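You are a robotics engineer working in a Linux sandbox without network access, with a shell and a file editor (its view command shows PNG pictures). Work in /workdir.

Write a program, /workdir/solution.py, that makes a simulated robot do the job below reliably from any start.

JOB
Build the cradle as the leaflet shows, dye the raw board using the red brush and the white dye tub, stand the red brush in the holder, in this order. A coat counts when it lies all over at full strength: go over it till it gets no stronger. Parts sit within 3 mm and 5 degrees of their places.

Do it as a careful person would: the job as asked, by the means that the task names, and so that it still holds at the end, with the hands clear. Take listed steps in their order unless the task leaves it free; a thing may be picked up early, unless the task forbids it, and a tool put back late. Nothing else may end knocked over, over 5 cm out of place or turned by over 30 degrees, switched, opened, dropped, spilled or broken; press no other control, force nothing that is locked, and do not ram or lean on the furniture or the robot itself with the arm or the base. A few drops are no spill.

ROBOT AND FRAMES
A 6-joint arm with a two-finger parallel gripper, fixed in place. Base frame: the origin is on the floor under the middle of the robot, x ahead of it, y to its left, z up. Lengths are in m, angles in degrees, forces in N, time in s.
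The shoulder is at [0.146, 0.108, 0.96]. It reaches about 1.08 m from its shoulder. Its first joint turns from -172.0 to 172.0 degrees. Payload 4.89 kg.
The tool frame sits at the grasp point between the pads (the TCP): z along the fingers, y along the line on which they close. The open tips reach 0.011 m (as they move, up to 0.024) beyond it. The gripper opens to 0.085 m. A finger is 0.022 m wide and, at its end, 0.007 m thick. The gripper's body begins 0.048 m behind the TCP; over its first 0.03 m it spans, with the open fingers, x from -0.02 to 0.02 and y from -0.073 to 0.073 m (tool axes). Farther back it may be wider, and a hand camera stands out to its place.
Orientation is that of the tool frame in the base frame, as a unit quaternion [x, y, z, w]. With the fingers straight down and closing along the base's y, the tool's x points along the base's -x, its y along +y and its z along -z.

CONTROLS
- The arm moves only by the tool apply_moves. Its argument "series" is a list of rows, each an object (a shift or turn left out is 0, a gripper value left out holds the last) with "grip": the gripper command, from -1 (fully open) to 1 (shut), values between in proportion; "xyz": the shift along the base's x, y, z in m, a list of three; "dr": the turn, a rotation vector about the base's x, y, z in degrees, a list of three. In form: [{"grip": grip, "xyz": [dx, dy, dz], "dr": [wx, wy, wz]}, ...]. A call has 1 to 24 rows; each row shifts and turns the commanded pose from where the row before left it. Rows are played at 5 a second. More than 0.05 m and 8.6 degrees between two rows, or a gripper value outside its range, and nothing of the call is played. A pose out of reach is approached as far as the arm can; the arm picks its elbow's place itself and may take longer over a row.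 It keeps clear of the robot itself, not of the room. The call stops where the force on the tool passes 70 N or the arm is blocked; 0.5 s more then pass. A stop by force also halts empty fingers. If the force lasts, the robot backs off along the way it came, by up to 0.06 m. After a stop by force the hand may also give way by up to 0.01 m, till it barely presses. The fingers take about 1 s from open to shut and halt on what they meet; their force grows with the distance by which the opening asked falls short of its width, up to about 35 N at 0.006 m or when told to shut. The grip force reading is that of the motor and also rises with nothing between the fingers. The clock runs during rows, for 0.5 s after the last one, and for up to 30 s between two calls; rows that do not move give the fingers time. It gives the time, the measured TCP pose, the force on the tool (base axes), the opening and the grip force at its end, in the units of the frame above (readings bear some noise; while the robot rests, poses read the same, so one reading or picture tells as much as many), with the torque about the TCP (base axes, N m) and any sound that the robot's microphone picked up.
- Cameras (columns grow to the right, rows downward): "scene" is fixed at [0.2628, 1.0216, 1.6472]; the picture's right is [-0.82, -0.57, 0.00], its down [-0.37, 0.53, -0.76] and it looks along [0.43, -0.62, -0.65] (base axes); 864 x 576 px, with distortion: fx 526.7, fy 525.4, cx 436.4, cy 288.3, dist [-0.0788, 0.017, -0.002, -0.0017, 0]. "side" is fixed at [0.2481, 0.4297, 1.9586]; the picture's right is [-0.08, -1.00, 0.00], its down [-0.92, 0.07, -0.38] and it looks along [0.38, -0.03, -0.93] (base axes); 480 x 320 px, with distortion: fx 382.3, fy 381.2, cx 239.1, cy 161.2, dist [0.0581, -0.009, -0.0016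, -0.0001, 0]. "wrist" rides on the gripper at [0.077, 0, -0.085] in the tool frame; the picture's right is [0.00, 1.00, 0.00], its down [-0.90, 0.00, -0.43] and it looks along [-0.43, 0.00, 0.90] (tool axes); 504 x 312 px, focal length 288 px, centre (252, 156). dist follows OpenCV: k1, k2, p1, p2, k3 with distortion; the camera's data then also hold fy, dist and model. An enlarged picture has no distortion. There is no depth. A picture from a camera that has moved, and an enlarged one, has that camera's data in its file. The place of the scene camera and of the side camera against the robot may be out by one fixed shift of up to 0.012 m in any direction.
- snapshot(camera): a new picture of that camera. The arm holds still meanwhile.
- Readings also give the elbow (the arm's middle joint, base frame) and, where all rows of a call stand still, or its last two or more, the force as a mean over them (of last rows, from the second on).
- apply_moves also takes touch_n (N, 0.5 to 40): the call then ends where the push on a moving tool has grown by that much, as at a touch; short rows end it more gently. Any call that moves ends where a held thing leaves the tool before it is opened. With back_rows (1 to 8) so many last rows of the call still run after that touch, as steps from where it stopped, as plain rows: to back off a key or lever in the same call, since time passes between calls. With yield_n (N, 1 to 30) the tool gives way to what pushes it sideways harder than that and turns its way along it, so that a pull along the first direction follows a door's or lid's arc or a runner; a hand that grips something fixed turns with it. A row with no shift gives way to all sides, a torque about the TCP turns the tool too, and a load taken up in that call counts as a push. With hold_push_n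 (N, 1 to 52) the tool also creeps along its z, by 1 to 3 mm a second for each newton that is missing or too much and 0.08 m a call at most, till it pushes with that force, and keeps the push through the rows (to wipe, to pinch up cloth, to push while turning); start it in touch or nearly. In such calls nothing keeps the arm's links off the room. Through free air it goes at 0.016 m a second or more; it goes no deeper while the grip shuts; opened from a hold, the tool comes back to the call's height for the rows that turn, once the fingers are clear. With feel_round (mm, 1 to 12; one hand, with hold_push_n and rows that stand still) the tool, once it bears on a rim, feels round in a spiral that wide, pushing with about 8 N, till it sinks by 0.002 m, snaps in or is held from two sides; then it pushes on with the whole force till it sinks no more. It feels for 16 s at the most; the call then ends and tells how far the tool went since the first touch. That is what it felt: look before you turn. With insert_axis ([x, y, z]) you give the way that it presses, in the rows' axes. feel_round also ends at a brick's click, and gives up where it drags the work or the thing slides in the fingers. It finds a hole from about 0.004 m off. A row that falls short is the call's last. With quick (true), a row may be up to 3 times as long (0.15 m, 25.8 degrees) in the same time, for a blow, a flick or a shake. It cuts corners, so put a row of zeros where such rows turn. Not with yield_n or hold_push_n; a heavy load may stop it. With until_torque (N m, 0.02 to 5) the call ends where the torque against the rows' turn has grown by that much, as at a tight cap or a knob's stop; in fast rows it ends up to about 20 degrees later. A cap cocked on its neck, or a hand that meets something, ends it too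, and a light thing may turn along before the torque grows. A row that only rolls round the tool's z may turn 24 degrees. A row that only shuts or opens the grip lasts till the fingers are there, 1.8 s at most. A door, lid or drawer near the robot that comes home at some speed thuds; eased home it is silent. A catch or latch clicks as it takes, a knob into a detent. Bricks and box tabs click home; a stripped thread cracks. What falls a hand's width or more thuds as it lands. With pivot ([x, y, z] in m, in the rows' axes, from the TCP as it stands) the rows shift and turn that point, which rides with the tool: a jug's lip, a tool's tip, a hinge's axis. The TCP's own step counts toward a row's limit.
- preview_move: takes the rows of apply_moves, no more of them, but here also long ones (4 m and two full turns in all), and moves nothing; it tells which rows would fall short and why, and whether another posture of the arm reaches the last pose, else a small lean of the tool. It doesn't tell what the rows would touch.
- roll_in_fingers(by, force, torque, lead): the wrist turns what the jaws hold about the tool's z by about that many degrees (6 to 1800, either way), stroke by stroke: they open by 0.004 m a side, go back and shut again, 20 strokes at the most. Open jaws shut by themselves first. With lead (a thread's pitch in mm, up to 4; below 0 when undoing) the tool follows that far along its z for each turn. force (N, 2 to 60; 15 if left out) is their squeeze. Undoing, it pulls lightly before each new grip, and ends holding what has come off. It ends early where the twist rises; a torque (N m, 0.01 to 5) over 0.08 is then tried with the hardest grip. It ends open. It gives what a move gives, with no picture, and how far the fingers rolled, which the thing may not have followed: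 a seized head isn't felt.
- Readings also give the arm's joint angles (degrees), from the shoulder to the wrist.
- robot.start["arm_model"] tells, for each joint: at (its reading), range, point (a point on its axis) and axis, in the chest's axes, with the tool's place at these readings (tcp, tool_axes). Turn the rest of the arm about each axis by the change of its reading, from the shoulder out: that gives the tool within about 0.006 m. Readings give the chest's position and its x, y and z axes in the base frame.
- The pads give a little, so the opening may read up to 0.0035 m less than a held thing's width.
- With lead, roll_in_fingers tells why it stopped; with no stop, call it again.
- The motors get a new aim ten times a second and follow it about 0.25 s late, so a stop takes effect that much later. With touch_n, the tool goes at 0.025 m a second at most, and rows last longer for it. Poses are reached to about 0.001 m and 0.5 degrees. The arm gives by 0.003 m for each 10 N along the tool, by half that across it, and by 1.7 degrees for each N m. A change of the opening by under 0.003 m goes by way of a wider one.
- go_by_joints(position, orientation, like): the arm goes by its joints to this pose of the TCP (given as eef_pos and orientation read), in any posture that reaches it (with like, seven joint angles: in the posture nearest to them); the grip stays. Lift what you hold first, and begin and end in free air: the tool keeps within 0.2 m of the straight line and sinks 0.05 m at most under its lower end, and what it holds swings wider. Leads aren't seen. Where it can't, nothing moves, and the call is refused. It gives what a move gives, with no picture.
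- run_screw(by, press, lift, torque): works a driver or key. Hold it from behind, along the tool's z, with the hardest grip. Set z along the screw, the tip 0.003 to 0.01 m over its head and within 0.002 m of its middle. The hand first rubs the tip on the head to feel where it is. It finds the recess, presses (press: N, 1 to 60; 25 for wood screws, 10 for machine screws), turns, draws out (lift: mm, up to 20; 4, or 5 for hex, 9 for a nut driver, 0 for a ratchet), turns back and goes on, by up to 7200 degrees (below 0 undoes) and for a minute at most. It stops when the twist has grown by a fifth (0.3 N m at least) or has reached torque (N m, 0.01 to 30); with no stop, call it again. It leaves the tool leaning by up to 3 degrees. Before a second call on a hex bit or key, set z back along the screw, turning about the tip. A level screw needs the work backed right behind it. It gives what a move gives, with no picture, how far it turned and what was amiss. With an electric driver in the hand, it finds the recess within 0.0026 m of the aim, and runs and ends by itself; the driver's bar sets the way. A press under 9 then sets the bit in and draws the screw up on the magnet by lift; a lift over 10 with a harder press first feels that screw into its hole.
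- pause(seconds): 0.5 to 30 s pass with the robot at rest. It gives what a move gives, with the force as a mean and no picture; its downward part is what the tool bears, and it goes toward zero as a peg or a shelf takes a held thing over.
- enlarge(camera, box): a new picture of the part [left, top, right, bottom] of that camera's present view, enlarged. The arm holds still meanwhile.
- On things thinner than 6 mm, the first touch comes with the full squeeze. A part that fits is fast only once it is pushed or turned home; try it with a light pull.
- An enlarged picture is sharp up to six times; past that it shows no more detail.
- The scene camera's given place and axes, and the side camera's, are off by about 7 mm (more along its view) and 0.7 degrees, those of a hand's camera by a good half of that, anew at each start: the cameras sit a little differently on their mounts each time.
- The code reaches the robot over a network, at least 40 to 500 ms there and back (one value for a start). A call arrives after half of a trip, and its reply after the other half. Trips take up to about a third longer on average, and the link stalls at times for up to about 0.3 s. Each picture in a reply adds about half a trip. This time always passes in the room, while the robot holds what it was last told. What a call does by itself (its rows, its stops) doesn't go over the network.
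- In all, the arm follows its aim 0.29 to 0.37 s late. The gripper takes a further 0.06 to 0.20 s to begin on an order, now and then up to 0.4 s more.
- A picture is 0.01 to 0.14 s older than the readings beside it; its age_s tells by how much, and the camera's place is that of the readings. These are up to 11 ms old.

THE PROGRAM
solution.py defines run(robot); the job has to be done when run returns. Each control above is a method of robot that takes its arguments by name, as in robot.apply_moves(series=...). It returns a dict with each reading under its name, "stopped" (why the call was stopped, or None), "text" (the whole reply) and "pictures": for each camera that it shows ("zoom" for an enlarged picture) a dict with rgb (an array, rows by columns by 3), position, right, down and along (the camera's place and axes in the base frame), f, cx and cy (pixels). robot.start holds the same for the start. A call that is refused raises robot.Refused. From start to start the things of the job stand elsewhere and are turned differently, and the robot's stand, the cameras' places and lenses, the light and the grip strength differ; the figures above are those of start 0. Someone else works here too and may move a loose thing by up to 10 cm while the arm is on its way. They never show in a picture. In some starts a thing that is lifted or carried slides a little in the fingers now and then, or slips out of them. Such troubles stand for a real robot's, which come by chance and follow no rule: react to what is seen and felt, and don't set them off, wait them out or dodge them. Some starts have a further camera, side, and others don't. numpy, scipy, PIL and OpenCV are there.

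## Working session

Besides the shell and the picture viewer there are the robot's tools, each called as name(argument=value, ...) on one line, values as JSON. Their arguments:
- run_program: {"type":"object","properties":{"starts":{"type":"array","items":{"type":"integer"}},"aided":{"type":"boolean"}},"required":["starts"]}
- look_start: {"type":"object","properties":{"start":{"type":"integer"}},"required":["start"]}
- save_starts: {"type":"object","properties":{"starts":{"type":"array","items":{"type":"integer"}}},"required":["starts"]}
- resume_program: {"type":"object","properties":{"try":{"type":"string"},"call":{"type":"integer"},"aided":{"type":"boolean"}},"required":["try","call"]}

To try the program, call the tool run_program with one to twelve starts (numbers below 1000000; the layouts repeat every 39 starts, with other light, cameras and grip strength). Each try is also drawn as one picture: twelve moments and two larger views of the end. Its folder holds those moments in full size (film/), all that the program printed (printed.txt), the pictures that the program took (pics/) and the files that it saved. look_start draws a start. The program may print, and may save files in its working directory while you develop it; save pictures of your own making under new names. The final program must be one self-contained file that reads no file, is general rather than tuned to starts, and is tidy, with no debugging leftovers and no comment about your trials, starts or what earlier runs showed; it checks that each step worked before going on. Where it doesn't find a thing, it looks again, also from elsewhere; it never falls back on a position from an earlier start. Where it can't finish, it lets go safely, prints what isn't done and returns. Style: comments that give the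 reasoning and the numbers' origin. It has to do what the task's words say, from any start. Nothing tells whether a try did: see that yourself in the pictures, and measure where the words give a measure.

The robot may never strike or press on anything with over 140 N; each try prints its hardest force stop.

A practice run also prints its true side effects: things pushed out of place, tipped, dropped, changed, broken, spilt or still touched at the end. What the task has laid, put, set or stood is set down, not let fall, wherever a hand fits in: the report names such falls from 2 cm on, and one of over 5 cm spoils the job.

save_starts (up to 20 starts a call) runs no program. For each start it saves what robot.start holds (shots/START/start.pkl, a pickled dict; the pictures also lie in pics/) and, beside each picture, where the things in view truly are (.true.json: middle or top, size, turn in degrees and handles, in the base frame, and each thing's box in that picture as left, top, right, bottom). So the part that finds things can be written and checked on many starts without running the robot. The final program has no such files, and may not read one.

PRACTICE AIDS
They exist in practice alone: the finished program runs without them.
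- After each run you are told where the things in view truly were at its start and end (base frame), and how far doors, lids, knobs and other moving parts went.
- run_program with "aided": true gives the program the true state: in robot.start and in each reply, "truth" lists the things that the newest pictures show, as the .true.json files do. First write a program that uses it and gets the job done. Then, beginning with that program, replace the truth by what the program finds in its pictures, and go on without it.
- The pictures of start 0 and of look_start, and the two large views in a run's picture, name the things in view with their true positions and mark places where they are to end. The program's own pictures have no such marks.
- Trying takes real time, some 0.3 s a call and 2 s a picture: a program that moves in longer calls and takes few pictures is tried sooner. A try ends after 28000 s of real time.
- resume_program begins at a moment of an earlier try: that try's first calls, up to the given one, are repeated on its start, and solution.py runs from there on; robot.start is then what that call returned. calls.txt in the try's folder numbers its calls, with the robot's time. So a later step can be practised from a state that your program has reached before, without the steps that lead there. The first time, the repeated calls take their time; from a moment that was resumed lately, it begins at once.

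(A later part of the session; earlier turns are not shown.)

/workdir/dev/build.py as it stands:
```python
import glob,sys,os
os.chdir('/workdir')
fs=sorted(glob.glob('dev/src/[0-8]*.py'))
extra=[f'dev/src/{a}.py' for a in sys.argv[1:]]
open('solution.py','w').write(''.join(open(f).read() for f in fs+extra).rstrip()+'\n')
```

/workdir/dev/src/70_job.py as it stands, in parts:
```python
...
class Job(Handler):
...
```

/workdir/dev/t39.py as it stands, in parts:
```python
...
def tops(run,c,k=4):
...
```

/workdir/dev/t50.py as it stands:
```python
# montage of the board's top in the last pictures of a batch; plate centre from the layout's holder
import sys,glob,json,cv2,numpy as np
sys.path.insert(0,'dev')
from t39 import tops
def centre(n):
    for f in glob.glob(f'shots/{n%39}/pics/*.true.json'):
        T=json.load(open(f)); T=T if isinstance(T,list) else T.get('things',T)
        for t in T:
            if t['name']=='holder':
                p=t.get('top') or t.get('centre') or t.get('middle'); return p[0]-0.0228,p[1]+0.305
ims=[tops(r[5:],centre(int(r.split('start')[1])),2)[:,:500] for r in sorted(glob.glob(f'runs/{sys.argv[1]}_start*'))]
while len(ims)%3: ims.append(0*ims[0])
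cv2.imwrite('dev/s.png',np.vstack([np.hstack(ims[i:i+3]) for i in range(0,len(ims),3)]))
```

run_program(starts=[1065,1066,1067,1068,1069,1070,1071,1072,1073,1074,1075,1076])

```text
start 1065: the program ran to its end; ended at 1023 s after 466 calls; force stops 0; side effects: none; picture: runs/067_start1065/film.png
truly, at the start (base frame, m): notched bearer middle [0.754, 0.478, 0.812], turned -97.0 degrees; short nail bar middle [0.747, -0.188, 0.818], turned 10.0 degrees; notched bearer middle [0.815, 0.481, 0.812], turned -87.0 degrees; short nail bar middle [0.846, -0.145, 0.818], turned -142.0 degrees; raw board middle [0.78, 0.075, 0.808], turned -69.0 degrees; red brush middle [0.928, -0.115, 0.886], turned -90.0 degrees; white dye tub middle [0.768, 0.265, 0.828], turned 169.0 degrees; holder top [0.928, -0.115, 0.804], turned -90.0 degrees
truly, at the end (base frame, m): notched bearer middle [0.947, 0.19, 0.821], turned -90.0 degrees; short nail bar middle [0.905, 0.095, 0.838], turned -90.0 degrees; notched bearer middle [0.863, 0.19, 0.821], turned -90.0 degrees; short nail bar middle [0.905, 0.285, 0.838], turned -90.0 degrees; raw board middle [0.905, 0.19, 0.864], turned -90.0 degrees; red brush middle [0.927, -0.115, 0.886], turned -90.0 degrees; white dye tub middle [0.768, 0.265, 0.828], turned 169.0 degrees; holder top [0.928, -0.115, 0.804], turned -90.0 degrees
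Setback: could not make out how the bearer sits in the fingers
Done: cradle built, board dyed, brush in its holder.

start 1066: the program ran to its end; ended at 854 s after 419 calls; force stops 0; side effects: none; picture: runs/067_start1066/film.png
truly, at the start (base frame, m): notched bearer middle [0.694, 0.438, 0.812], turned -90.0 degrees; short nail bar middle [0.738, -0.044, 0.818], turned 23.0 degrees; notched bearer middle [0.745, 0.465, 0.812], turned -88.0 degrees; short nail bar middle [0.852, -0.068, 0.818], turned -4.0 degrees; raw board middle [0.72, 0.169, 0.808], turned 80.0 degrees; red brush middle [0.878, -0.165, 0.886], turned -90.0 degrees; white dye tub middle [0.785, -0.279, 0.828], turned 81.0 degrees; holder top [0.878, -0.165, 0.804], turned -90.0 degrees
truly, at the end (base frame, m): notched bearer middle [0.897, 0.14, 0.821], turned -90.0 degrees; short nail bar middle [0.854, 0.235, 0.838], turned -90.0 degrees; notched bearer middle [0.813, 0.14, 0.821], turned -90.0 degrees; short nail bar middle [0.855, 0.045, 0.838], turned -90.0 degrees; raw board middle [0.856, 0.141, 0.864], turned 90.0 degrees; red brush middle [0.877, -0.166, 0.886], turned -90.0 degrees; white dye tub middle [0.785, -0.279, 0.828], turned 81.0 degrees; holder top [0.878, -0.165, 0.804], turned -90.0 degrees
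Done: cradle built, board dyed, brush in its holder.

start 1067: the program ran to its end; ended at 830 s after 424 calls; force stops 0; side effects: none; picture: runs/067_start1067/film.png
truly, at the start (base frame, m): notched bearer middle [0.7, 0.588, 0.812], turned 85.0 degrees; short nail bar middle [0.767, -0.106, 0.818], turned -153.0 degrees; notched bearer middle [0.76, 0.592, 0.812], turned -92.0 degrees; short nail bar middle [0.731, 0.104, 0.818], turned 17.0 degrees; raw board middle [0.724, 0.311, 0.808], turned -85.0 degrees; red brush middle [0.878, -0.015, 0.886], turned -90.0 degrees; white dye tub middle [0.844, 0.099, 0.828], turned -178.0 degrees; holder top [0.878, -0.015, 0.804], turned -90.0 degrees
truly, at the end (base frame, m): notched bearer middle [0.897, 0.29, 0.821], turned 90.0 degrees; short nail bar middle [0.855, 0.385, 0.838], turned -90.0 degrees; notched bearer middle [0.813, 0.29, 0.821], turned -90.0 degrees; short nail bar middle [0.855, 0.195, 0.838], turned -90.0 degrees; raw board middle [0.854, 0.29, 0.864], turned -90.0 degrees; red brush middle [0.877, -0.015, 0.886], turned -90.0 degrees; white dye tub middle [0.844, 0.099, 0.828], turned -178.0 degrees; holder top [0.878, -0.015, 0.804], turned -90.0 degrees
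Done: cradle built, board dyed, brush in its holder.

start 1068: the program ran to its end; ended at 945 s after 439 calls; force stops 0; side effects: none; picture: runs/067_start1068/film.png
truly, at the start (base frame, m): notched bearer middle [0.705, 0.511, 0.812], turned -86.0 degrees; short nail bar middle [0.718, -0.114, 0.818], turned 2.0 degrees; notched bearer middle [0.759, 0.477, 0.812], turned -88.0 degrees; short nail bar middle [0.809, -0.138, 0.818], turned -177.0 degrees; raw board middle [0.702, 0.216, 0.808], turned -84.0 degrees; red brush middle [0.878, -0.115, 0.886], turned -90.0 degrees; white dye tub middle [0.9, -0.013, 0.828], turned -2.0 degrees; holder top [0.878, -0.115, 0.804], turned -90.0 degrees
truly, at the end (base frame, m): notched bearer middle [0.813, 0.19, 0.821], turned -90.0 degrees; short nail bar middle [0.854, 0.286, 0.838], turned -90.0 degrees; notched bearer middle [0.897, 0.19, 0.821], turned -90.0 degrees; short nail bar middle [0.854, 0.095, 0.838], turned -90.0 degrees; raw board middle [0.855, 0.189, 0.864], turned -90.0 degrees; red brush middle [0.877, -0.115, 0.886], turned -89.0 degrees; white dye tub middle [0.9, -0.013, 0.828], turned -2.0 degrees; holder top [0.878, -0.115, 0.804], turned -90.0 degrees
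Setback: the bearer lies otherwise than was planned for
Setback: the bearer lies otherwise than was planned for
Done: cradle built, board dyed, brush in its holder.

start 1069: the program ran to its end; ended at 1125 s after 554 calls; force stops 0; side effects: none; picture: runs/067_start1069/film.png
truly, at the start (base frame, m): notched bearer middle [0.742, 0.391, 0.812], turned -94.0 degrees; short nail bar middle [0.742, -0.204, 0.818], turned 157.0 degrees; notched bearer middle [0.81, 0.455, 0.812], turned 83.0 degrees; short nail bar middle [0.852, -0.126, 0.818], turned -18.0 degrees; raw board middle [0.763, 0.123, 0.808], turned -109.0 degrees; red brush middle [0.928, -0.215, 0.886], turned -90.0 degrees; white dye tub middle [0.864, -0.338, 0.828], turned 52.0 degrees; holder top [0.928, -0.215, 0.804], turned -90.0 degrees
truly, at the end (base frame, m): notched bearer middle [0.947, 0.09, 0.821], turned -90.0 degrees; short nail bar middle [0.906, 0.186, 0.838], turned -90.0 degrees; notched bearer middle [0.863, 0.09, 0.821], turned 90.0 degrees; short nail bar middle [0.905, -0.005, 0.838], turned -90.0 degrees; raw board middle [0.905, 0.09, 0.864], turned -90.0 degrees; red brush middle [0.927, -0.215, 0.886], turned -90.0 degrees; white dye tub middle [0.864, -0.338, 0.828], turned 52.0 degrees; holder top [0.928, -0.215, 0.804], turned -90.0 degrees
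Setback: it slipped out of the fingers
Done: cradle built, board dyed, brush in its holder.

start 1070: the program ran to its end; ended at 847 s after 414 calls; force stops 0; side effects: none; picture: runs/067_start1070/film.png
truly, at the start (base frame, m): notched bearer middle [0.646, 0.591, 0.812], turned 95.0 degrees; short nail bar middle [0.697, 0.069, 0.818], turned -160.0 degrees; notched bearer middle [0.725, 0.608, 0.812], turned -89.0 degrees; short nail bar middle [0.795, -0.097, 0.818], turned -72.0 degrees; raw board middle [0.67, 0.3, 0.808], turned -102.0 degrees; red brush middle [0.828, -0.015, 0.886], turned -90.0 degrees; white dye tub middle [0.835, 0.084, 0.828], turned 12.0 degrees; holder top [0.828, -0.015, 0.804], turned -90.0 degrees
truly, at the end (base frame, m): notched bearer middle [0.847, 0.29, 0.821], turned 90.0 degrees; short nail bar middle [0.804, 0.195, 0.838], turned -90.0 degrees; notched bearer middle [0.763, 0.29, 0.821], turned -90.0 degrees; short nail bar middle [0.805, 0.385, 0.838], turned -90.0 degrees; raw board middle [0.806, 0.29, 0.864], turned -90.0 degrees; red brush middle [0.829, -0.015, 0.886], turned -90.0 degrees; white dye tub middle [0.835, 0.084, 0.828], turned 12.0 degrees; holder top [0.828, -0.015, 0.804], turned -90.0 degrees
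Setback: the nail bar is not where it was
Done: cradle built, board dyed, brush in its holder.

start 1071: the program ran to its end; ended at 844 s after 413 calls; force stops 0; side effects: none; picture: runs/067_start1071/film.png
truly, at the start (base frame, m): notched bearer middle [0.692, 0.367, 0.812], turned -91.0 degrees; short nail bar middle [0.693, -0.196, 0.818], turned 2.0 degrees; notched bearer middle [0.738, 0.39, 0.812], turned -88.0 degrees; short nail bar middle [0.878, -0.325, 0.818], turned -137.0 degrees; raw board middle [0.728, 0.072, 0.808], turned 85.0 degrees; red brush middle [0.878, -0.215, 0.886], turned -90.0 degrees; white dye tub middle [0.817, -0.118, 0.828], turned -64.0 degrees; holder top [0.878, -0.215, 0.804], turned -90.0 degrees
truly, at the end (base frame, m): notched bearer middle [0.897, 0.09, 0.821], turned -90.0 degrees; short nail bar middle [0.856, 0.186, 0.838], turned -90.0 degrees; notched bearer middle [0.813, 0.09, 0.821], turned -90.0 degrees; short nail bar middle [0.855, -0.005, 0.838], turned -90.0 degrees; raw board middle [0.855, 0.089, 0.864], turned 90.0 degrees; red brush middle [0.878, -0.214, 0.886], turned -90.0 degrees; white dye tub middle [0.817, -0.118, 0.828], turned -64.0 degrees; holder top [0.878, -0.215, 0.804], turned -90.0 degrees
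Done: cradle built, board dyed, brush in its holder.

start 1072: the program ran to its end; ended at 756 s after 421 calls; force stops 0; side effects: none; picture: runs/067_start1072/film.png
truly, at the start (base frame, m): notched bearer middle [0.749, 0.517, 0.812], turned -85.0 degrees; short nail bar middle [0.756, -0.009, 0.818], turned -31.0 degrees; notched bearer middle [0.813, 0.526, 0.812], turned -93.0 degrees; short nail bar middle [0.842, -0.016, 0.818], turned -3.0 degrees; raw board middle [0.764, 0.248, 0.808], turned -87.0 degrees; red brush middle [0.928, -0.065, 0.886], turned -90.0 degrees; white dye tub middle [0.942, 0.038, 0.828], turned -6.0 degrees; holder top [0.928, -0.065, 0.804], turned -90.0 degrees
truly, at the end (base frame, m): notched bearer middle [0.947, 0.24, 0.821], turned -90.0 degrees; short nail bar middle [0.905, 0.335, 0.838], turned -90.0 degrees; notched bearer middle [0.863, 0.24, 0.821], turned -90.0 degrees; short nail bar middle [0.905, 0.145, 0.838], turned -90.0 degrees; raw board middle [0.905, 0.241, 0.864], turned -90.0 degrees; red brush middle [0.929, -0.064, 0.886], turned -90.0 degrees; white dye tub middle [0.942, 0.038, 0.828], turned -6.0 degrees; holder top [0.928, -0.065, 0.804], turned -90.0 degrees
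Done: cradle built, board dyed, brush in its holder.

start 1073: the program ran to its end; ended at 811 s after 405 calls; force stops 0; side effects: none; picture: runs/067_start1073/film.png
truly, at the start (base frame, m): notched bearer middle [0.648, 0.43, 0.812], turned -98.0 degrees; short nail bar middle [0.643, -0.059, 0.818], turned -1.0 degrees; notched bearer middle [0.723, 0.483, 0.812], turned -87.0 degrees; short nail bar middle [0.738, -0.038, 0.818], turned 32.0 degrees; raw board middle [0.667, 0.171, 0.808], turned -88.0 degrees; red brush middle [0.828, -0.115, 0.886], turned -90.0 degrees; white dye tub middle [0.855, -0.009, 0.828], turned 91.0 degrees; holder top [0.828, -0.115, 0.804], turned -90.0 degrees
truly, at the end (base frame, m): notched bearer middle [0.847, 0.19, 0.821], turned -90.0 degrees; short nail bar middle [0.804, 0.285, 0.838], turned -90.0 degrees; notched bearer middle [0.763, 0.19, 0.821], turned -90.0 degrees; short nail bar middle [0.805, 0.094, 0.838], turned -90.0 degrees; raw board middle [0.805, 0.19, 0.864], turned -90.0 degrees; red brush middle [0.828, -0.111, 0.886], turned -90.0 degrees; white dye tub middle [0.855, -0.009, 0.828], turned 91.0 degrees; holder top [0.828, -0.115, 0.804], turned -90.0 degrees
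Done: cradle built, board dyed, brush in its holder.

start 1074: the program ran to its end; ended at 1359 s after 630 calls; force stops 0; side effects: none; picture: runs/067_start1074/film.png
truly, at the start (base frame, m): notched bearer middle [0.617, 0.567, 0.812], turned -91.0 degrees; short nail bar middle [0.613, 0.063, 0.818], turned -4.0 degrees; notched bearer middle [0.662, 0.588, 0.812], turned -88.0 degrees; short nail bar middle [0.687, -0.11, 0.818], turned 38.0 degrees; raw board middle [0.632, 0.296, 0.808], turned -90.0 degrees; red brush middle [0.778, -0.015, 0.886], turned -90.0 degrees; white dye tub middle [0.778, 0.091, 0.828], turned -30.0 degrees; holder top [0.778, -0.015, 0.804], turned -90.0 degrees
truly, at the end (base frame, m): notched bearer middle [0.797, 0.29, 0.821], turned -90.0 degrees; short nail bar middle [0.756, 0.385, 0.838], turned -90.0 degrees; notched bearer middle [0.713, 0.29, 0.821], turned -90.0 degrees; short nail bar middle [0.756, 0.194, 0.838], turned -90.0 degrees; raw board middle [0.755, 0.291, 0.864], turned -90.0 degrees; red brush middle [0.78, -0.015, 0.886], turned -90.0 degrees; white dye tub middle [0.778, 0.091, 0.828], turned -30.0 degrees; holder top [0.778, -0.015, 0.804], turned -90.0 degrees
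Setback: it slipped out of the fingers
Setback: it slipped out of the fingers
Setback: the board would not go into its place
Done: cradle built, board dyed, brush in its holder.

start 1075: the program ran to its end; ended at 1075 s after 575 calls; force stops 0; side effects: none; picture: runs/067_start1075/film.png
truly, at the start (base frame, m): notched bearer middle [0.701, 0.499, 0.812], turned -91.0 degrees; short nail bar middle [0.707, -0.064, 0.818], turned -174.0 degrees; notched bearer middle [0.757, 0.479, 0.812], turned -87.0 degrees; short nail bar middle [0.824, -0.004, 0.818], turned 38.0 degrees; raw board middle [0.709, 0.172, 0.808], turned -85.0 degrees; red brush middle [0.878, -0.115, 0.886], turned -90.0 degrees; white dye tub middle [0.862, -0.226, 0.828], turned -156.0 degrees; holder top [0.878, -0.115, 0.804], turned -90.0 degrees
truly, at the end (base frame, m): notched bearer middle [0.897, 0.19, 0.821], turned -90.0 degrees; short nail bar middle [0.856, 0.285, 0.838], turned -90.0 degrees; notched bearer middle [0.813, 0.19, 0.821], turned -90.0 degrees; short nail bar middle [0.854, 0.095, 0.838], turned -90.0 degrees; raw board middle [0.854, 0.19, 0.864], turned -90.0 degrees; red brush middle [0.877, -0.115, 0.886], turned 91.0 degrees; white dye tub middle [0.862, -0.226, 0.828], turned -156.0 degrees; holder top [0.878, -0.115, 0.804], turned -90.0 degrees
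Setback: it slipped out of the fingers
Done: cradle built, board dyed, brush in its holder.

start 1076: the program ran to its end; ended at 792 s after 414 calls; force stops 0; side effects: none; picture: runs/067_start1076/film.png
truly, at the start (base frame, m): notched bearer middle [0.759, 0.541, 0.812], turned -92.0 degrees; short nail bar middle [0.753, -0.007, 0.818], turned 20.0 degrees; notched bearer middle [0.821, 0.57, 0.812], turned 84.0 degrees; short nail bar middle [0.887, -0.121, 0.818], turned -88.0 degrees; raw board middle [0.759, 0.282, 0.808], turned -74.0 degrees; red brush middle [0.928, -0.015, 0.886], turned -90.0 degrees; white dye tub middle [0.871, 0.08, 0.828], turned -112.0 degrees; holder top [0.928, -0.015, 0.804], turned -90.0 degrees
truly, at the end (base frame, m): notched bearer middle [0.947, 0.29, 0.821], turned -90.0 degrees; short nail bar middle [0.905, 0.195, 0.838], turned -90.0 degrees; notched bearer middle [0.863, 0.29, 0.821], turned 90.0 degrees; short nail bar middle [0.904, 0.385, 0.838], turned -90.0 degrees; raw board middle [0.905, 0.289, 0.864], turned -90.0 degrees; red brush middle [0.927, -0.015, 0.886], turned -90.0 degrees; white dye tub middle [0.871, 0.08, 0.828], turned -112.0 degrees; holder top [0.928, -0.015, 0.804], turned -90.0 degrees
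Done: cradle built, board dyed, brush in its holder.
```

```bash
cd /workdir && python3 dev/t50.py 067; cat dev/t39.py
```

```text
# rectified tops of the board, from the last pictures that show it
import sys,glob,json,re,cv2,numpy as np
def tops(run,c,k=4):
    out=[]
    for p in sorted(glob.glob(f'runs/{run}/pics/*wrist.png'),key=lambda p:int(p.split('/')[-1].split('_')[0]))[::-1]:
        d=json.load(open(p[:-3]+'json')); R=np.array([d['right'],d['down'],d['along']])
        u,v=np.meshgrid(np.arange(-0.125,0.125,0.0005),np.arange(-0.045,0.045,0.0005))
        P=(np.dstack([c[0]+v,c[1]+u,0*u+0.872])-d['position'])@R.T
        px=(d['f']*P[...,:2]/P[...,2:]+[d['cx']-.5,d['cy']-.5]).astype(np.float32)
        if px[30:-30,20:-20].min()<0 or px[30:-30,20:-20,0].max()>503 or px[30:-30,20:-20,1].max()>311: continue
        im=cv2.remap(cv2.imread(p),px,None,cv2.INTER_CUBIC); cv2.putText(im,run[4:]+' '+p.split('/')[-1][:3],(3,14),0,0.5,(255,0,0),1); out.append(im)
        if len(out)==k: break
    return np.hstack(out[::-1])
if __name__=='__main__':
    cv2.imwrite('dev/s.png',np.vstack([tops(a.split(':')[0],eval(a.split(':')[1])) for a in sys.argv[1:]]))Traceback (most recent call last):
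  File "/workdir/dev/t50.py", line 11, in <module>
    ims=[tops(r[5:],centre(int(r.split('start')[1])),2)[:,:500] for r in sorted(glob.glob(f'runs/{sys.argv[1]}_start*'))]
         ~~~~^^^^^^^^^^^^^^^^^^^^^^^^^^^^^^^^^^^^^^^^^^
  File "/workdir/dev/t39.py", line 8, in tops
    P=(np.dstack([c[0]+v,c[1]+u,0*u+0.872])-d['position'])@R.T
                  ~^^^
TypeError: 'NoneType' object is not subscriptable
```

View /workdir/dev/s.png

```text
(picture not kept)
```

View /workdir/runs/067_start1074/film.png

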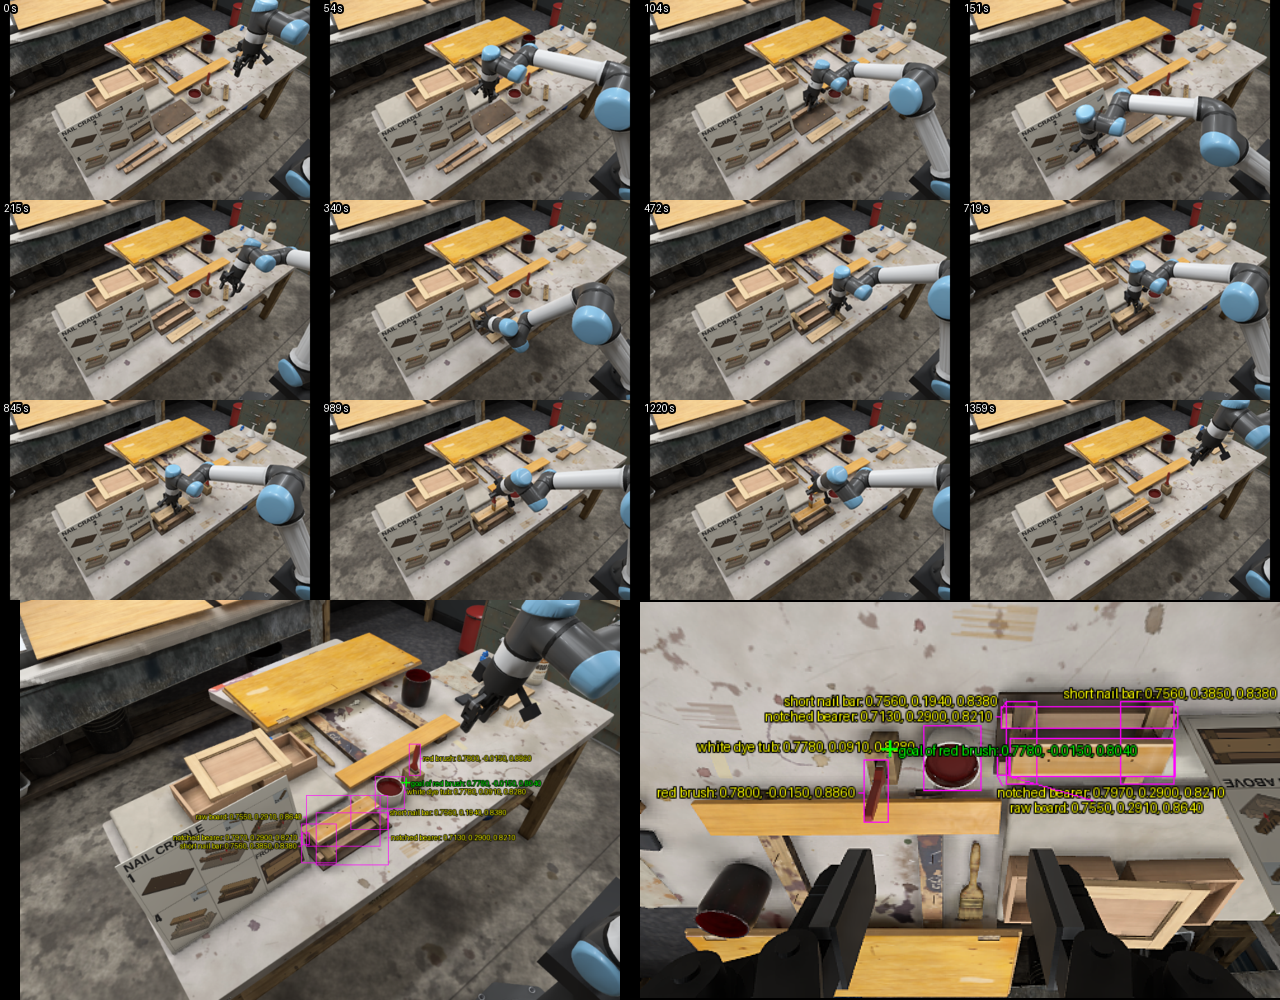

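```bash
cd /workdir && sed -i "s/if t\['name'\]=='holder'/if t['name'] in('holder','red brush')/" dev/t50.py && python3 dev/t50.py 067
```

```text
(no output)
```

View /workdir/dev/s.png

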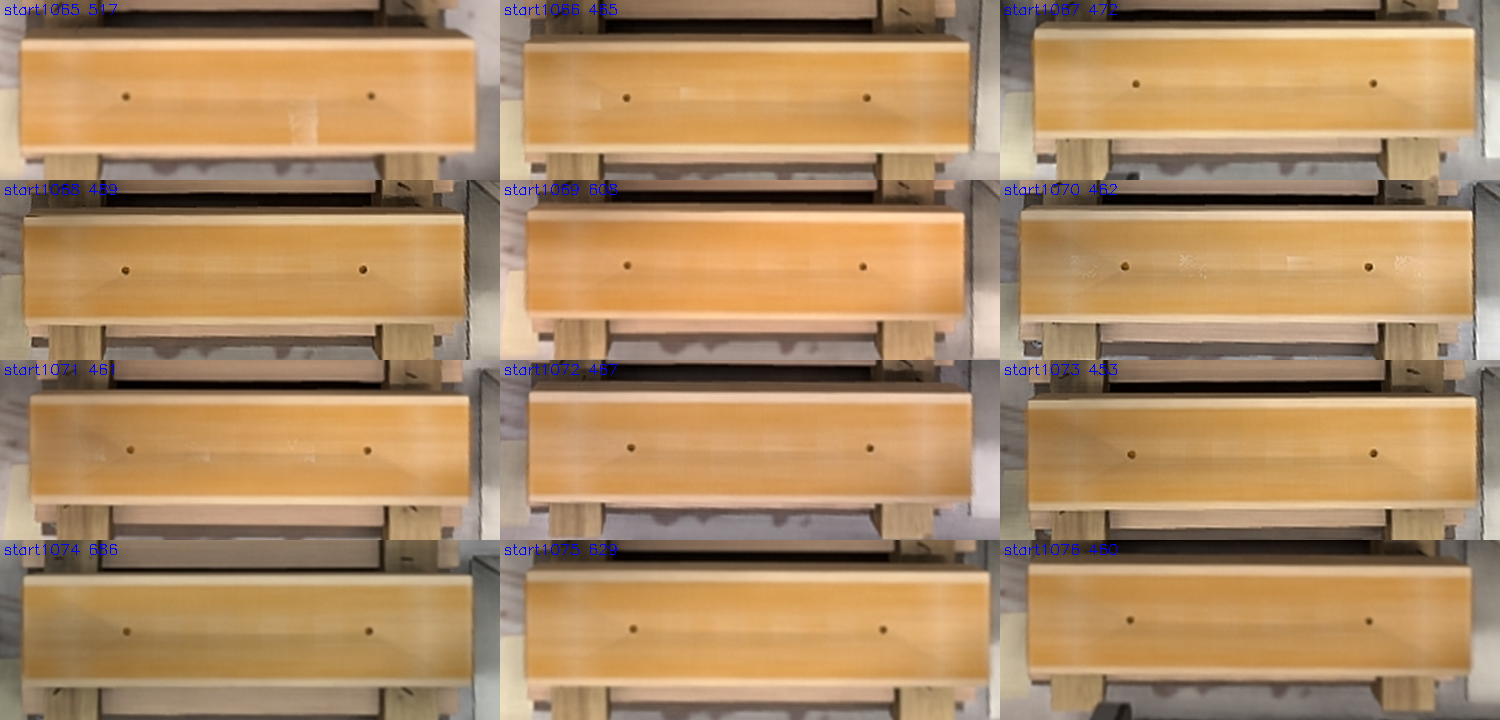

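```bash
cd /workdir && python3 - <<'EOF'
import sys,cv2,numpy as np; sys.path.insert(0,'dev')
from t39 import tops
rows=[tops('067_start1065',(0.905,0.19),6),tops('067_start1070',(0.805,0.29),6)]
out=[]
for r in rows:
    r=np.pad(r,((0,0),(3000-r.shape[1],0),(0,0))); out+=[r[:,:1500],r[:,1500:]]
cv2.imwrite('dev/s.png',np.vstack(out))
EOF
```

```text
(no output)
```

View /workdir/dev/s.png

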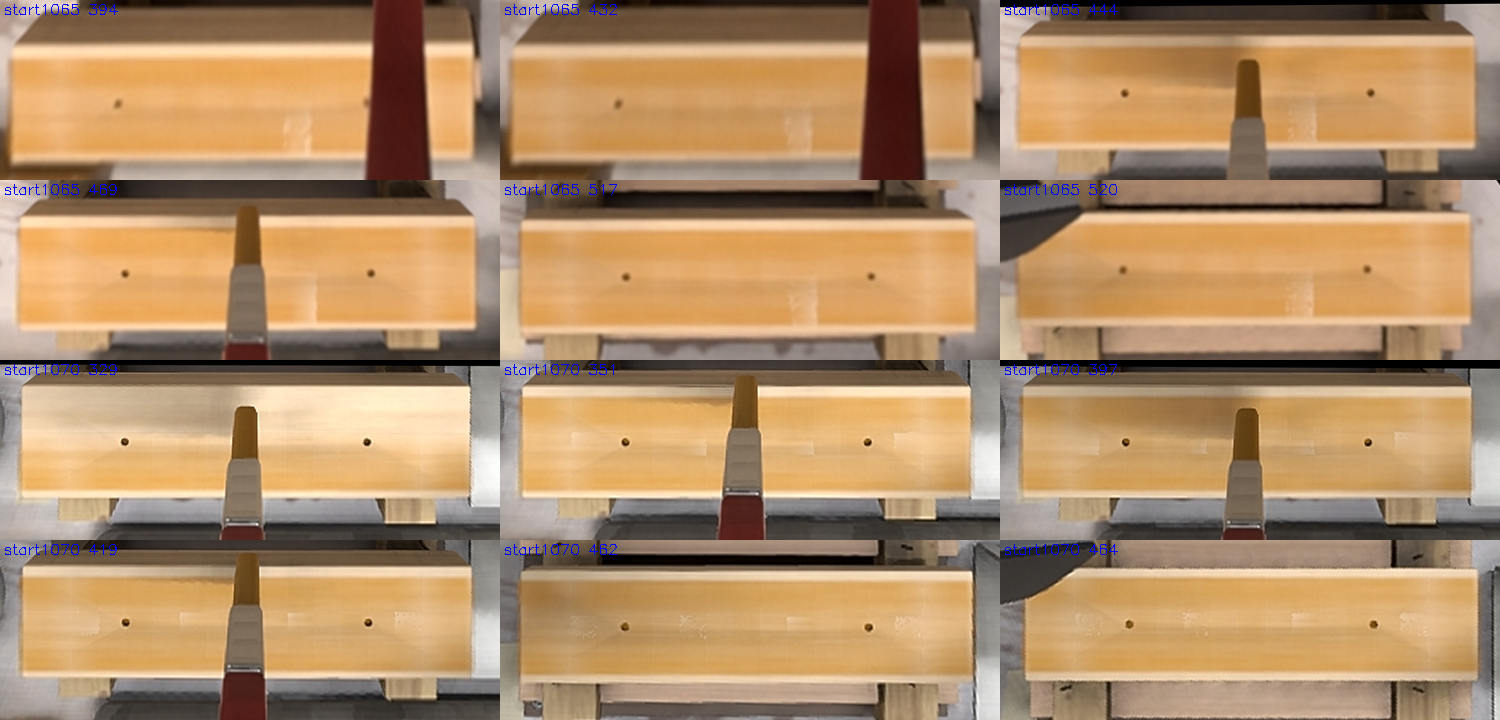

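run_program(starts=[1077,1078,1079,1080,1081,1082,1083,1084,1085,1086,1087,1088])

```text
start 1077: the program ran to its end; ended at 916 s after 438 calls; force stops 0; side effects: none; picture: runs/068_start1077/film.png
truly, at the start (base frame, m): notched bearer middle [0.702, 0.495, 0.812], turned -98.0 degrees; short nail bar middle [0.709, -0.04, 0.818], turned -14.0 degrees; notched bearer middle [0.774, 0.487, 0.812], turned -95.0 degrees; short nail bar middle [0.797, -0.036, 0.818], turned 169.0 degrees; raw board middle [0.709, 0.226, 0.808], turned -91.0 degrees; red brush middle [0.878, -0.115, 0.886], turned -90.0 degrees; white dye tub middle [0.81, -0.2, 0.828], turned 10.0 degrees; holder top [0.878, -0.115, 0.804], turned -90.0 degrees
truly, at the end (base frame, m): notched bearer middle [0.813, 0.19, 0.821], turned -90.0 degrees; short nail bar middle [0.854, 0.285, 0.838], turned -90.0 degrees; notched bearer middle [0.897, 0.19, 0.821], turned -90.0 degrees; short nail bar middle [0.854, 0.095, 0.838], turned -90.0 degrees; raw board middle [0.855, 0.189, 0.864], turned -90.0 degrees; red brush middle [0.877, -0.115, 0.886], turned -90.0 degrees; white dye tub middle [0.81, -0.2, 0.828], turned 10.0 degrees; holder top [0.878, -0.115, 0.804], turned -90.0 degrees
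Setback: the bearer lies otherwise than was planned for
Setback: the fingers met something on the way down to the bearer
Done: cradle built, board dyed, brush in its holder.

start 1078: the program ran to its end; ended at 903 s after 431 calls; force stops 0; side effects: none; picture: runs/068_start1078/film.png
truly, at the start (base frame, m): notched bearer middle [0.606, 0.583, 0.812], turned -89.0 degrees; short nail bar middle [0.596, 0.094, 0.818], turned 3.0 degrees; notched bearer middle [0.666, 0.565, 0.812], turned -87.0 degrees; short nail bar middle [0.658, 0.09, 0.818], turned -171.0 degrees; raw board middle [0.62, 0.298, 0.808], turned -84.0 degrees; red brush middle [0.778, -0.015, 0.886], turned -90.0 degrees; white dye tub middle [0.778, 0.085, 0.828], turned -158.0 degrees; holder top [0.778, -0.015, 0.804], turned -90.0 degrees
truly, at the end (base frame, m): notched bearer middle [0.713, 0.29, 0.821], turned -90.0 degrees; short nail bar middle [0.755, 0.386, 0.838], turned -90.0 degrees; notched bearer middle [0.797, 0.29, 0.821], turned -90.0 degrees; short nail bar middle [0.755, 0.195, 0.838], turned -90.0 degrees; raw board middle [0.755, 0.29, 0.864], turned -90.0 degrees; red brush middle [0.778, -0.015, 0.886], turned -90.0 degrees; white dye tub middle [0.778, 0.085, 0.828], turned -158.0 degrees; holder top [0.778, -0.015, 0.804], turned -90.0 degrees
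Setback: the bearer is not where it was
Done: cradle built, board dyed, brush in its holder.

start 1079: the program ran to its end; ended at 773 s after 447 calls; force stops 0; side effects: none; picture: runs/068_start1079/film.png
truly, at the start (base frame, m): notched bearer middle [0.652, 0.437, 0.812], turned -86.0 degrees; short nail bar middle [0.659, -0.129, 0.818], turned 177.0 degrees; notched bearer middle [0.715, 0.454, 0.812], turned -93.0 degrees; short nail bar middle [0.802, -0.278, 0.818], turned 122.0 degrees; raw board middle [0.683, 0.115, 0.808], turned -87.0 degrees; red brush middle [0.828, -0.165, 0.886], turned -90.0 degrees; white dye tub middle [0.797, -0.081, 0.828], turned 113.0 degrees; holder top [0.828, -0.165, 0.804], turned -90.0 degrees
truly, at the end (base frame, m): notched bearer middle [0.847, 0.14, 0.821], turned -90.0 degrees; short nail bar middle [0.805, 0.235, 0.838], turned -90.0 degrees; notched bearer middle [0.763, 0.14, 0.821], turned -90.0 degrees; short nail bar middle [0.806, 0.045, 0.838], turned -90.0 degrees; raw board middle [0.805, 0.14, 0.864], turned -90.0 degrees; red brush middle [0.828, -0.165, 0.886], turned -90.0 degrees; white dye tub middle [0.797, -0.081, 0.828], turned 113.0 degrees; holder top [0.828, -0.165, 0.804], turned -90.0 degrees
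Setback: it slipped out of the fingers
Done: cradle built, board dyed, brush in its holder.

start 1080: the program ran to its end; ended at 740 s after 422 calls; force stops 0; side effects: none; picture: runs/068_start1080/film.png
truly, at the start (base frame, m): notched bearer middle [0.605, 0.514, 0.812], turned -90.0 degrees; short nail bar middle [0.711, -0.15, 0.818], turned 42.0 degrees; notched bearer middle [0.657, 0.546, 0.812], turned -92.0 degrees; short nail bar middle [0.679, 0.021, 0.818], turned -175.0 degrees; raw board middle [0.608, 0.222, 0.808], turned 83.0 degrees; red brush middle [0.778, -0.065, 0.886], turned -90.0 degrees; white dye tub middle [0.78, 0.042, 0.828], turned -110.0 degrees; holder top [0.778, -0.065, 0.804], turned -90.0 degrees
truly, at the end (base frame, m): notched bearer middle [0.713, 0.24, 0.821], turned -90.0 degrees; short nail bar middle [0.755, 0.335, 0.838], turned -90.0 degrees; notched bearer middle [0.797, 0.24, 0.821], turned -90.0 degrees; short nail bar middle [0.756, 0.145, 0.838], turned -90.0 degrees; raw board middle [0.755, 0.24, 0.864], turned 90.0 degrees; red brush middle [0.778, -0.065, 0.886], turned -90.0 degrees; white dye tub middle [0.78, 0.042, 0.828], turned -110.0 degrees; holder top [0.778, -0.065, 0.804], turned -90.0 degrees
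Done: cradle built, board dyed, brush in its holder.

start 1081: the program ran to its end; ended at 791 s after 438 calls; force stops 0; side effects: none; picture: runs/068_start1081/film.png
truly, at the start (base frame, m): notched bearer middle [0.653, 0.501, 0.812], turned -90.0 degrees; short nail bar middle [0.647, -0.068, 0.818], turned 4.0 degrees; notched bearer middle [0.713, 0.521, 0.812], turned -88.0 degrees; short nail bar middle [0.717, -0.074, 0.818], turned -4.0 degrees; raw board middle [0.68, 0.164, 0.808], turned -89.0 degrees; red brush middle [0.828, -0.115, 0.886], turned -90.0 degrees; white dye tub middle [0.839, -0.015, 0.828], turned -32.0 degrees; holder top [0.828, -0.115, 0.804], turned -90.0 degrees
truly, at the end (base frame, m): notched bearer middle [0.847, 0.19, 0.821], turned -90.0 degrees; short nail bar middle [0.805, 0.095, 0.838], turned -90.0 degrees; notched bearer middle [0.763, 0.19, 0.821], turned -90.0 degrees; short nail bar middle [0.804, 0.285, 0.838], turned -90.0 degrees; raw board middle [0.805, 0.19, 0.864], turned -90.0 degrees; red brush middle [0.828, -0.111, 0.886], turned -90.0 degrees; white dye tub middle [0.839, -0.015, 0.828], turned -32.0 degrees; holder top [0.828, -0.115, 0.804], turned -90.0 degrees
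Setback: the bearer lies otherwise than was planned for
Setback: the bearer lies otherwise than was planned for
Done: cradle built, board dyed, brush in its holder.

start 1082: the program ran to its end; ended at 725 s after 408 calls; force stops 0; side effects: none; picture: runs/068_start1082/film.png
truly, at the start (base frame, m): notched bearer middle [0.668, 0.596, 0.812], turned -90.0 degrees; short nail bar middle [0.77, -0.138, 0.818], turned -110.0 degrees; notched bearer middle [0.713, 0.6, 0.812], turned -92.0 degrees; short nail bar middle [0.697, -0.015, 0.818], turned 149.0 degrees; raw board middle [0.666, 0.304, 0.808], turned -91.0 degrees; red brush middle [0.828, -0.015, 0.886], turned -90.0 degrees; white dye tub middle [0.836, 0.088, 0.828], turned 158.0 degrees; holder top [0.828, -0.015, 0.804], turned -90.0 degrees
truly, at the end (base frame, m): notched bearer middle [0.847, 0.29, 0.821], turned -90.0 degrees; short nail bar middle [0.804, 0.194, 0.838], turned -90.0 degrees; notched bearer middle [0.763, 0.29, 0.821], turned -90.0 degrees; short nail bar middle [0.804, 0.385, 0.838], turned -90.0 degrees; raw board middle [0.805, 0.29, 0.864], turned -90.0 degrees; red brush middle [0.827, -0.015, 0.886], turned -90.0 degrees; white dye tub middle [0.836, 0.088, 0.828], turned 158.0 degrees; holder top [0.828, -0.015, 0.804], turned -90.0 degrees
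Done: cradle built, board dyed, brush in its holder.

start 1083: the program ran to its end; ended at 809 s after 413 calls; force stops 0; side effects: none; picture: runs/068_start1083/film.png
truly, at the start (base frame, m): notched bearer middle [0.69, 0.431, 0.812], turned -101.0 degrees; short nail bar middle [0.7, -0.2, 0.818], turned -172.0 degrees; notched bearer middle [0.774, 0.423, 0.812], turned -83.0 degrees; short nail bar middle [0.786, -0.164, 0.818], turned -177.0 degrees; raw board middle [0.715, 0.134, 0.808], turned -81.0 degrees; red brush middle [0.878, -0.165, 0.886], turned -90.0 degrees; white dye tub middle [0.894, -0.063, 0.828], turned 90.0 degrees; holder top [0.878, -0.165, 0.804], turned -90.0 degrees
truly, at the end (base frame, m): notched bearer middle [0.897, 0.14, 0.821], turned -90.0 degrees; short nail bar middle [0.855, 0.235, 0.838], turned -90.0 degrees; notched bearer middle [0.813, 0.14, 0.821], turned -90.0 degrees; short nail bar middle [0.854, 0.045, 0.838], turned -90.0 degrees; raw board middle [0.856, 0.14, 0.864], turned -90.0 degrees; red brush middle [0.878, -0.165, 0.886], turned -90.0 degrees; white dye tub middle [0.894, -0.063, 0.828], turned 90.0 degrees; holder top [0.878, -0.165, 0.804], turned -90.0 degrees
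Setback: the bearer lies otherwise than was planned for
Done: cradle built, board dyed, brush in its holder.

start 1084: the program ran to its end; ended at 974 s after 446 calls; force stops 0; side effects: none; picture: runs/068_start1084/film.png
truly, at the start (base frame, m): notched bearer middle [0.604, 0.59, 0.812], turned 92.0 degrees; short nail bar middle [0.722, -0.138, 0.818], turned -79.0 degrees; notched bearer middle [0.665, 0.563, 0.812], turned -98.0 degrees; short nail bar middle [0.625, -0.006, 0.818], turned 22.0 degrees; raw board middle [0.635, 0.205, 0.808], turned -90.0 degrees; red brush middle [0.778, -0.065, 0.886], turned -90.0 degrees; white dye tub middle [0.74, 0.025, 0.828], turned -156.0 degrees; holder top [0.778, -0.065, 0.804], turned -90.0 degrees
truly, at the end (base frame, m): notched bearer middle [0.797, 0.24, 0.821], turned 90.0 degrees; short nail bar middle [0.755, 0.335, 0.838], turned -90.0 degrees; notched bearer middle [0.713, 0.24, 0.821], turned -90.0 degrees; short nail bar middle [0.754, 0.145, 0.838], turned -90.0 degrees; raw board middle [0.755, 0.24, 0.864], turned -90.0 degrees; red brush middle [0.778, -0.066, 0.886], turned -90.0 degrees; white dye tub middle [0.74, 0.025, 0.828], turned -156.0 degrees
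Setback: it slipped out of the fingers
Done: cradle built, board dyed, brush in its holder.

start 1085: the program ran to its end; ended at 1091 s after 544 calls; force stops 0; side effects: none; picture: runs/068_start1085/film.png
truly, at the start (base frame, m): notched bearer middle [0.675, 0.588, 0.812], turned -93.0 degrees; short nail bar middle [0.691, 0.045, 0.818], turned -1.0 degrees; notched bearer middle [0.756, 0.633, 0.812], turned 74.0 degrees; short nail bar middle [0.742, 0.058, 0.818], turned 3.0 degrees; raw board middle [0.721, 0.285, 0.808], turned -88.0 degrees; red brush middle [0.878, -0.015, 0.886], turned -90.0 degrees; white dye tub middle [0.854, 0.091, 0.828], turned -24.0 degrees; holder top [0.878, -0.015, 0.804], turned -90.0 degrees
truly, at the end (base frame, m): notched bearer middle [0.813, 0.29, 0.821], turned -90.0 degrees; short nail bar middle [0.855, 0.385, 0.838], turned -90.0 degrees; notched bearer middle [0.897, 0.29, 0.821], turned 90.0 degrees; short nail bar middle [0.854, 0.195, 0.838], turned -90.0 degrees; raw board middle [0.855, 0.291, 0.864], turned -90.0 degrees; red brush middle [0.88, -0.015, 0.886], turned -90.0 degrees; white dye tub middle [0.854, 0.091, 0.828], turned -24.0 degrees; holder top [0.878, -0.015, 0.804], turned -90.0 degrees
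Setback: it slipped out of the fingers
Done: cradle built, board dyed, brush in its holder.

start 1086: the program ran to its end; ended at 782 s after 419 calls; force stops 0; side effects: none; picture: runs/068_start1086/film.png
truly, at the start (base frame, m): notched bearer middle [0.712, 0.472, 0.812], turned -88.0 degrees; short nail bar middle [0.698, -0.101, 0.818], turned -3.0 degrees; notched bearer middle [0.786, 0.48, 0.812], turned 87.0 degrees; short nail bar middle [0.799, -0.033, 0.818], turned -53.0 degrees; raw board middle [0.714, 0.21, 0.808], turned -91.0 degrees; red brush middle [0.878, -0.115, 0.886], turned -90.0 degrees; white dye tub middle [0.811, -0.203, 0.828], turned 149.0 degrees; holder top [0.878, -0.115, 0.804], turned -90.0 degrees
truly, at the end (base frame, m): notched bearer middle [0.897, 0.189, 0.821], turned -90.0 degrees; short nail bar middle [0.855, 0.094, 0.838], turned -90.0 degrees; notched bearer middle [0.813, 0.19, 0.821], turned 90.0 degrees; short nail bar middle [0.856, 0.285, 0.838], turned -90.0 degrees; raw board middle [0.854, 0.19, 0.864], turned -90.0 degrees; red brush middle [0.878, -0.115, 0.886], turned -90.0 degrees; white dye tub middle [0.811, -0.203, 0.828], turned 149.0 degrees; holder top [0.878, -0.115, 0.804], turned -90.0 degrees
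Setback: the bearer lies otherwise than was planned for
Done: cradle built, board dyed, brush in its holder.

start 1087: the program ran to its end; ended at 915 s after 488 calls; force stops 0; side effects: none; picture: runs/068_start1087/film.png
truly, at the start (base frame, m): notched bearer middle [0.589, 0.532, 0.812], turned -91.0 degrees; short nail bar middle [0.656, -0.139, 0.818], turned -73.0 degrees; notched bearer middle [0.637, 0.515, 0.812], turned -90.0 degrees; short nail bar middle [0.616, 0.03, 0.818], turned 27.0 degrees; raw board middle [0.618, 0.237, 0.808], turned -90.0 degrees; red brush middle [0.778, -0.065, 0.886], turned -90.0 degrees; white dye tub middle [0.742, 0.05, 0.828], turned 164.0 degrees; holder top [0.778, -0.065, 0.804], turned -90.0 degrees
truly, at the end (base frame, m): notched bearer middle [0.713, 0.24, 0.821], turned -90.0 degrees; short nail bar middle [0.756, 0.335, 0.838], turned -90.0 degrees; notched bearer middle [0.797, 0.24, 0.821], turned -90.0 degrees; short nail bar middle [0.755, 0.144, 0.838], turned -90.0 degrees; raw board middle [0.755, 0.24, 0.864], turned -90.0 degrees; red brush middle [0.779, -0.066, 0.886], turned -90.0 degrees; white dye tub middle [0.742, 0.05, 0.828], turned 164.0 degrees; holder top [0.778, -0.065, 0.804], turned -90.0 degrees
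Done: cradle built, board dyed, brush in its holder.

start 1088: the program ran to its end; ended at 1608 s after 802 calls; force stops 0; side effects: none; picture: runs/068_start1088/film.png
truly, at the start (base frame, m): notched bearer middle [0.714, 0.602, 0.812], turned -96.0 degrees; short nail bar middle [0.699, 0.032, 0.818], turned -9.0 degrees; notched bearer middle [0.783, 0.626, 0.812], turned -89.0 degrees; short nail bar middle [0.791, 0.068, 0.818], turned 10.0 degrees; raw board middle [0.714, 0.291, 0.808], turned -92.0 degrees; red brush middle [0.878, -0.015, 0.886], turned -90.0 degrees; white dye tub middle [0.868, -0.128, 0.828], turned 51.0 degrees; holder top [0.878, -0.015, 0.804], turned -90.0 degrees
truly, at the end (base frame, m): notched bearer middle [0.897, 0.29, 0.821], turned -90.0 degrees; short nail bar middle [0.855, 0.385, 0.838], turned -90.0 degrees; notched bearer middle [0.813, 0.29, 0.821], turned -90.0 degrees; short nail bar middle [0.854, 0.195, 0.838], turned -90.0 degrees; raw board middle [0.854, 0.29, 0.864], turned -90.0 degrees; red brush middle [0.877, -0.015, 0.886], turned -90.0 degrees; white dye tub middle [0.868, -0.128, 0.828], turned 51.0 degrees; holder top [0.878, -0.015, 0.804], turned -90.0 degrees
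Setback: it slipped out of the fingers
Setback: it slipped out of the fingers
Setback: it slipped out of the fingers
Setback: it slipped out of the fingers
Done: cradle built, board dyed, brush in its holder.
```

```bash
cd /workdir && python3 dev/t50.py 068 && python3 -c "
import cv2; im=cv2.imread('dev/s.png'); cv2.imwrite('dev/s.png',cv2.resize(im,None,fx=0.7,fy=0.7,interpolation=cv2.INTER_AREA))"
```

```text
(no output)
```

View /workdir/dev/s.png

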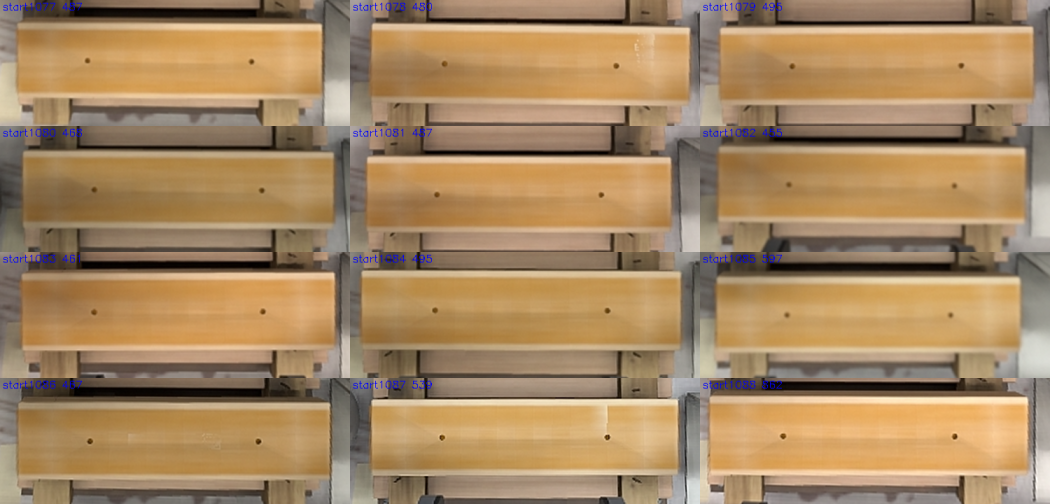

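```bash
cd /workdir && for b in 048 051 061 067 068; do echo $b; cat runs/${b}_*/printed.txt | grep Setback | sort | uniq -c; done; cat > dev/src/97_two.py <<'EOF'
# test: only the bearers
SEATS=SEATS[:2]
Job.dye=lambda s:setattr(s,'coated',True)
Job.inspect=lambda s:True
EOF
python3 dev/build.py 90_dev 97_two
```

```text
048
      3 Setback: it slipped out of the fingers
      1 Setback: the bearer lies otherwise than was planned for
      1 Setback: the bearer was gripped too far along
      1 Setback: the nail bar is not where it was
051
      2 Setback: it slipped out of the fingers
      6 Setback: the bearer is not where it was
      8 Setback: the bearer lies otherwise than was planned for
      2 Setback: the fingers had no room around the bearer
      1 Setback: the nail bar is not where it was
      1 Setback: the nail bar lies otherwise than was planned for
061
      3 Setback: it slipped out of the fingers
      1 Setback: the bearer is not where it was
      3 Setback: the bearer lies otherwise than was planned for
      2 Setback: the board lies otherwise than was planned for
067
      1 Setback: could not make out how the bearer sits in the fingers
      4 Setback: it slipped out of the fingers
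      2 Setback: the bearer lies otherwise than was planned for
      1 Setback: the board would not go into its place
      1 Setback: the nail bar is not where it was
068
      7 Setback: it slipped out of the fingers
      1 Setback: the bearer is not where it was
      5 Setback: the bearer lies otherwise than was planned for
      1 Setback: the fingers met something on the way down to the bearer
```

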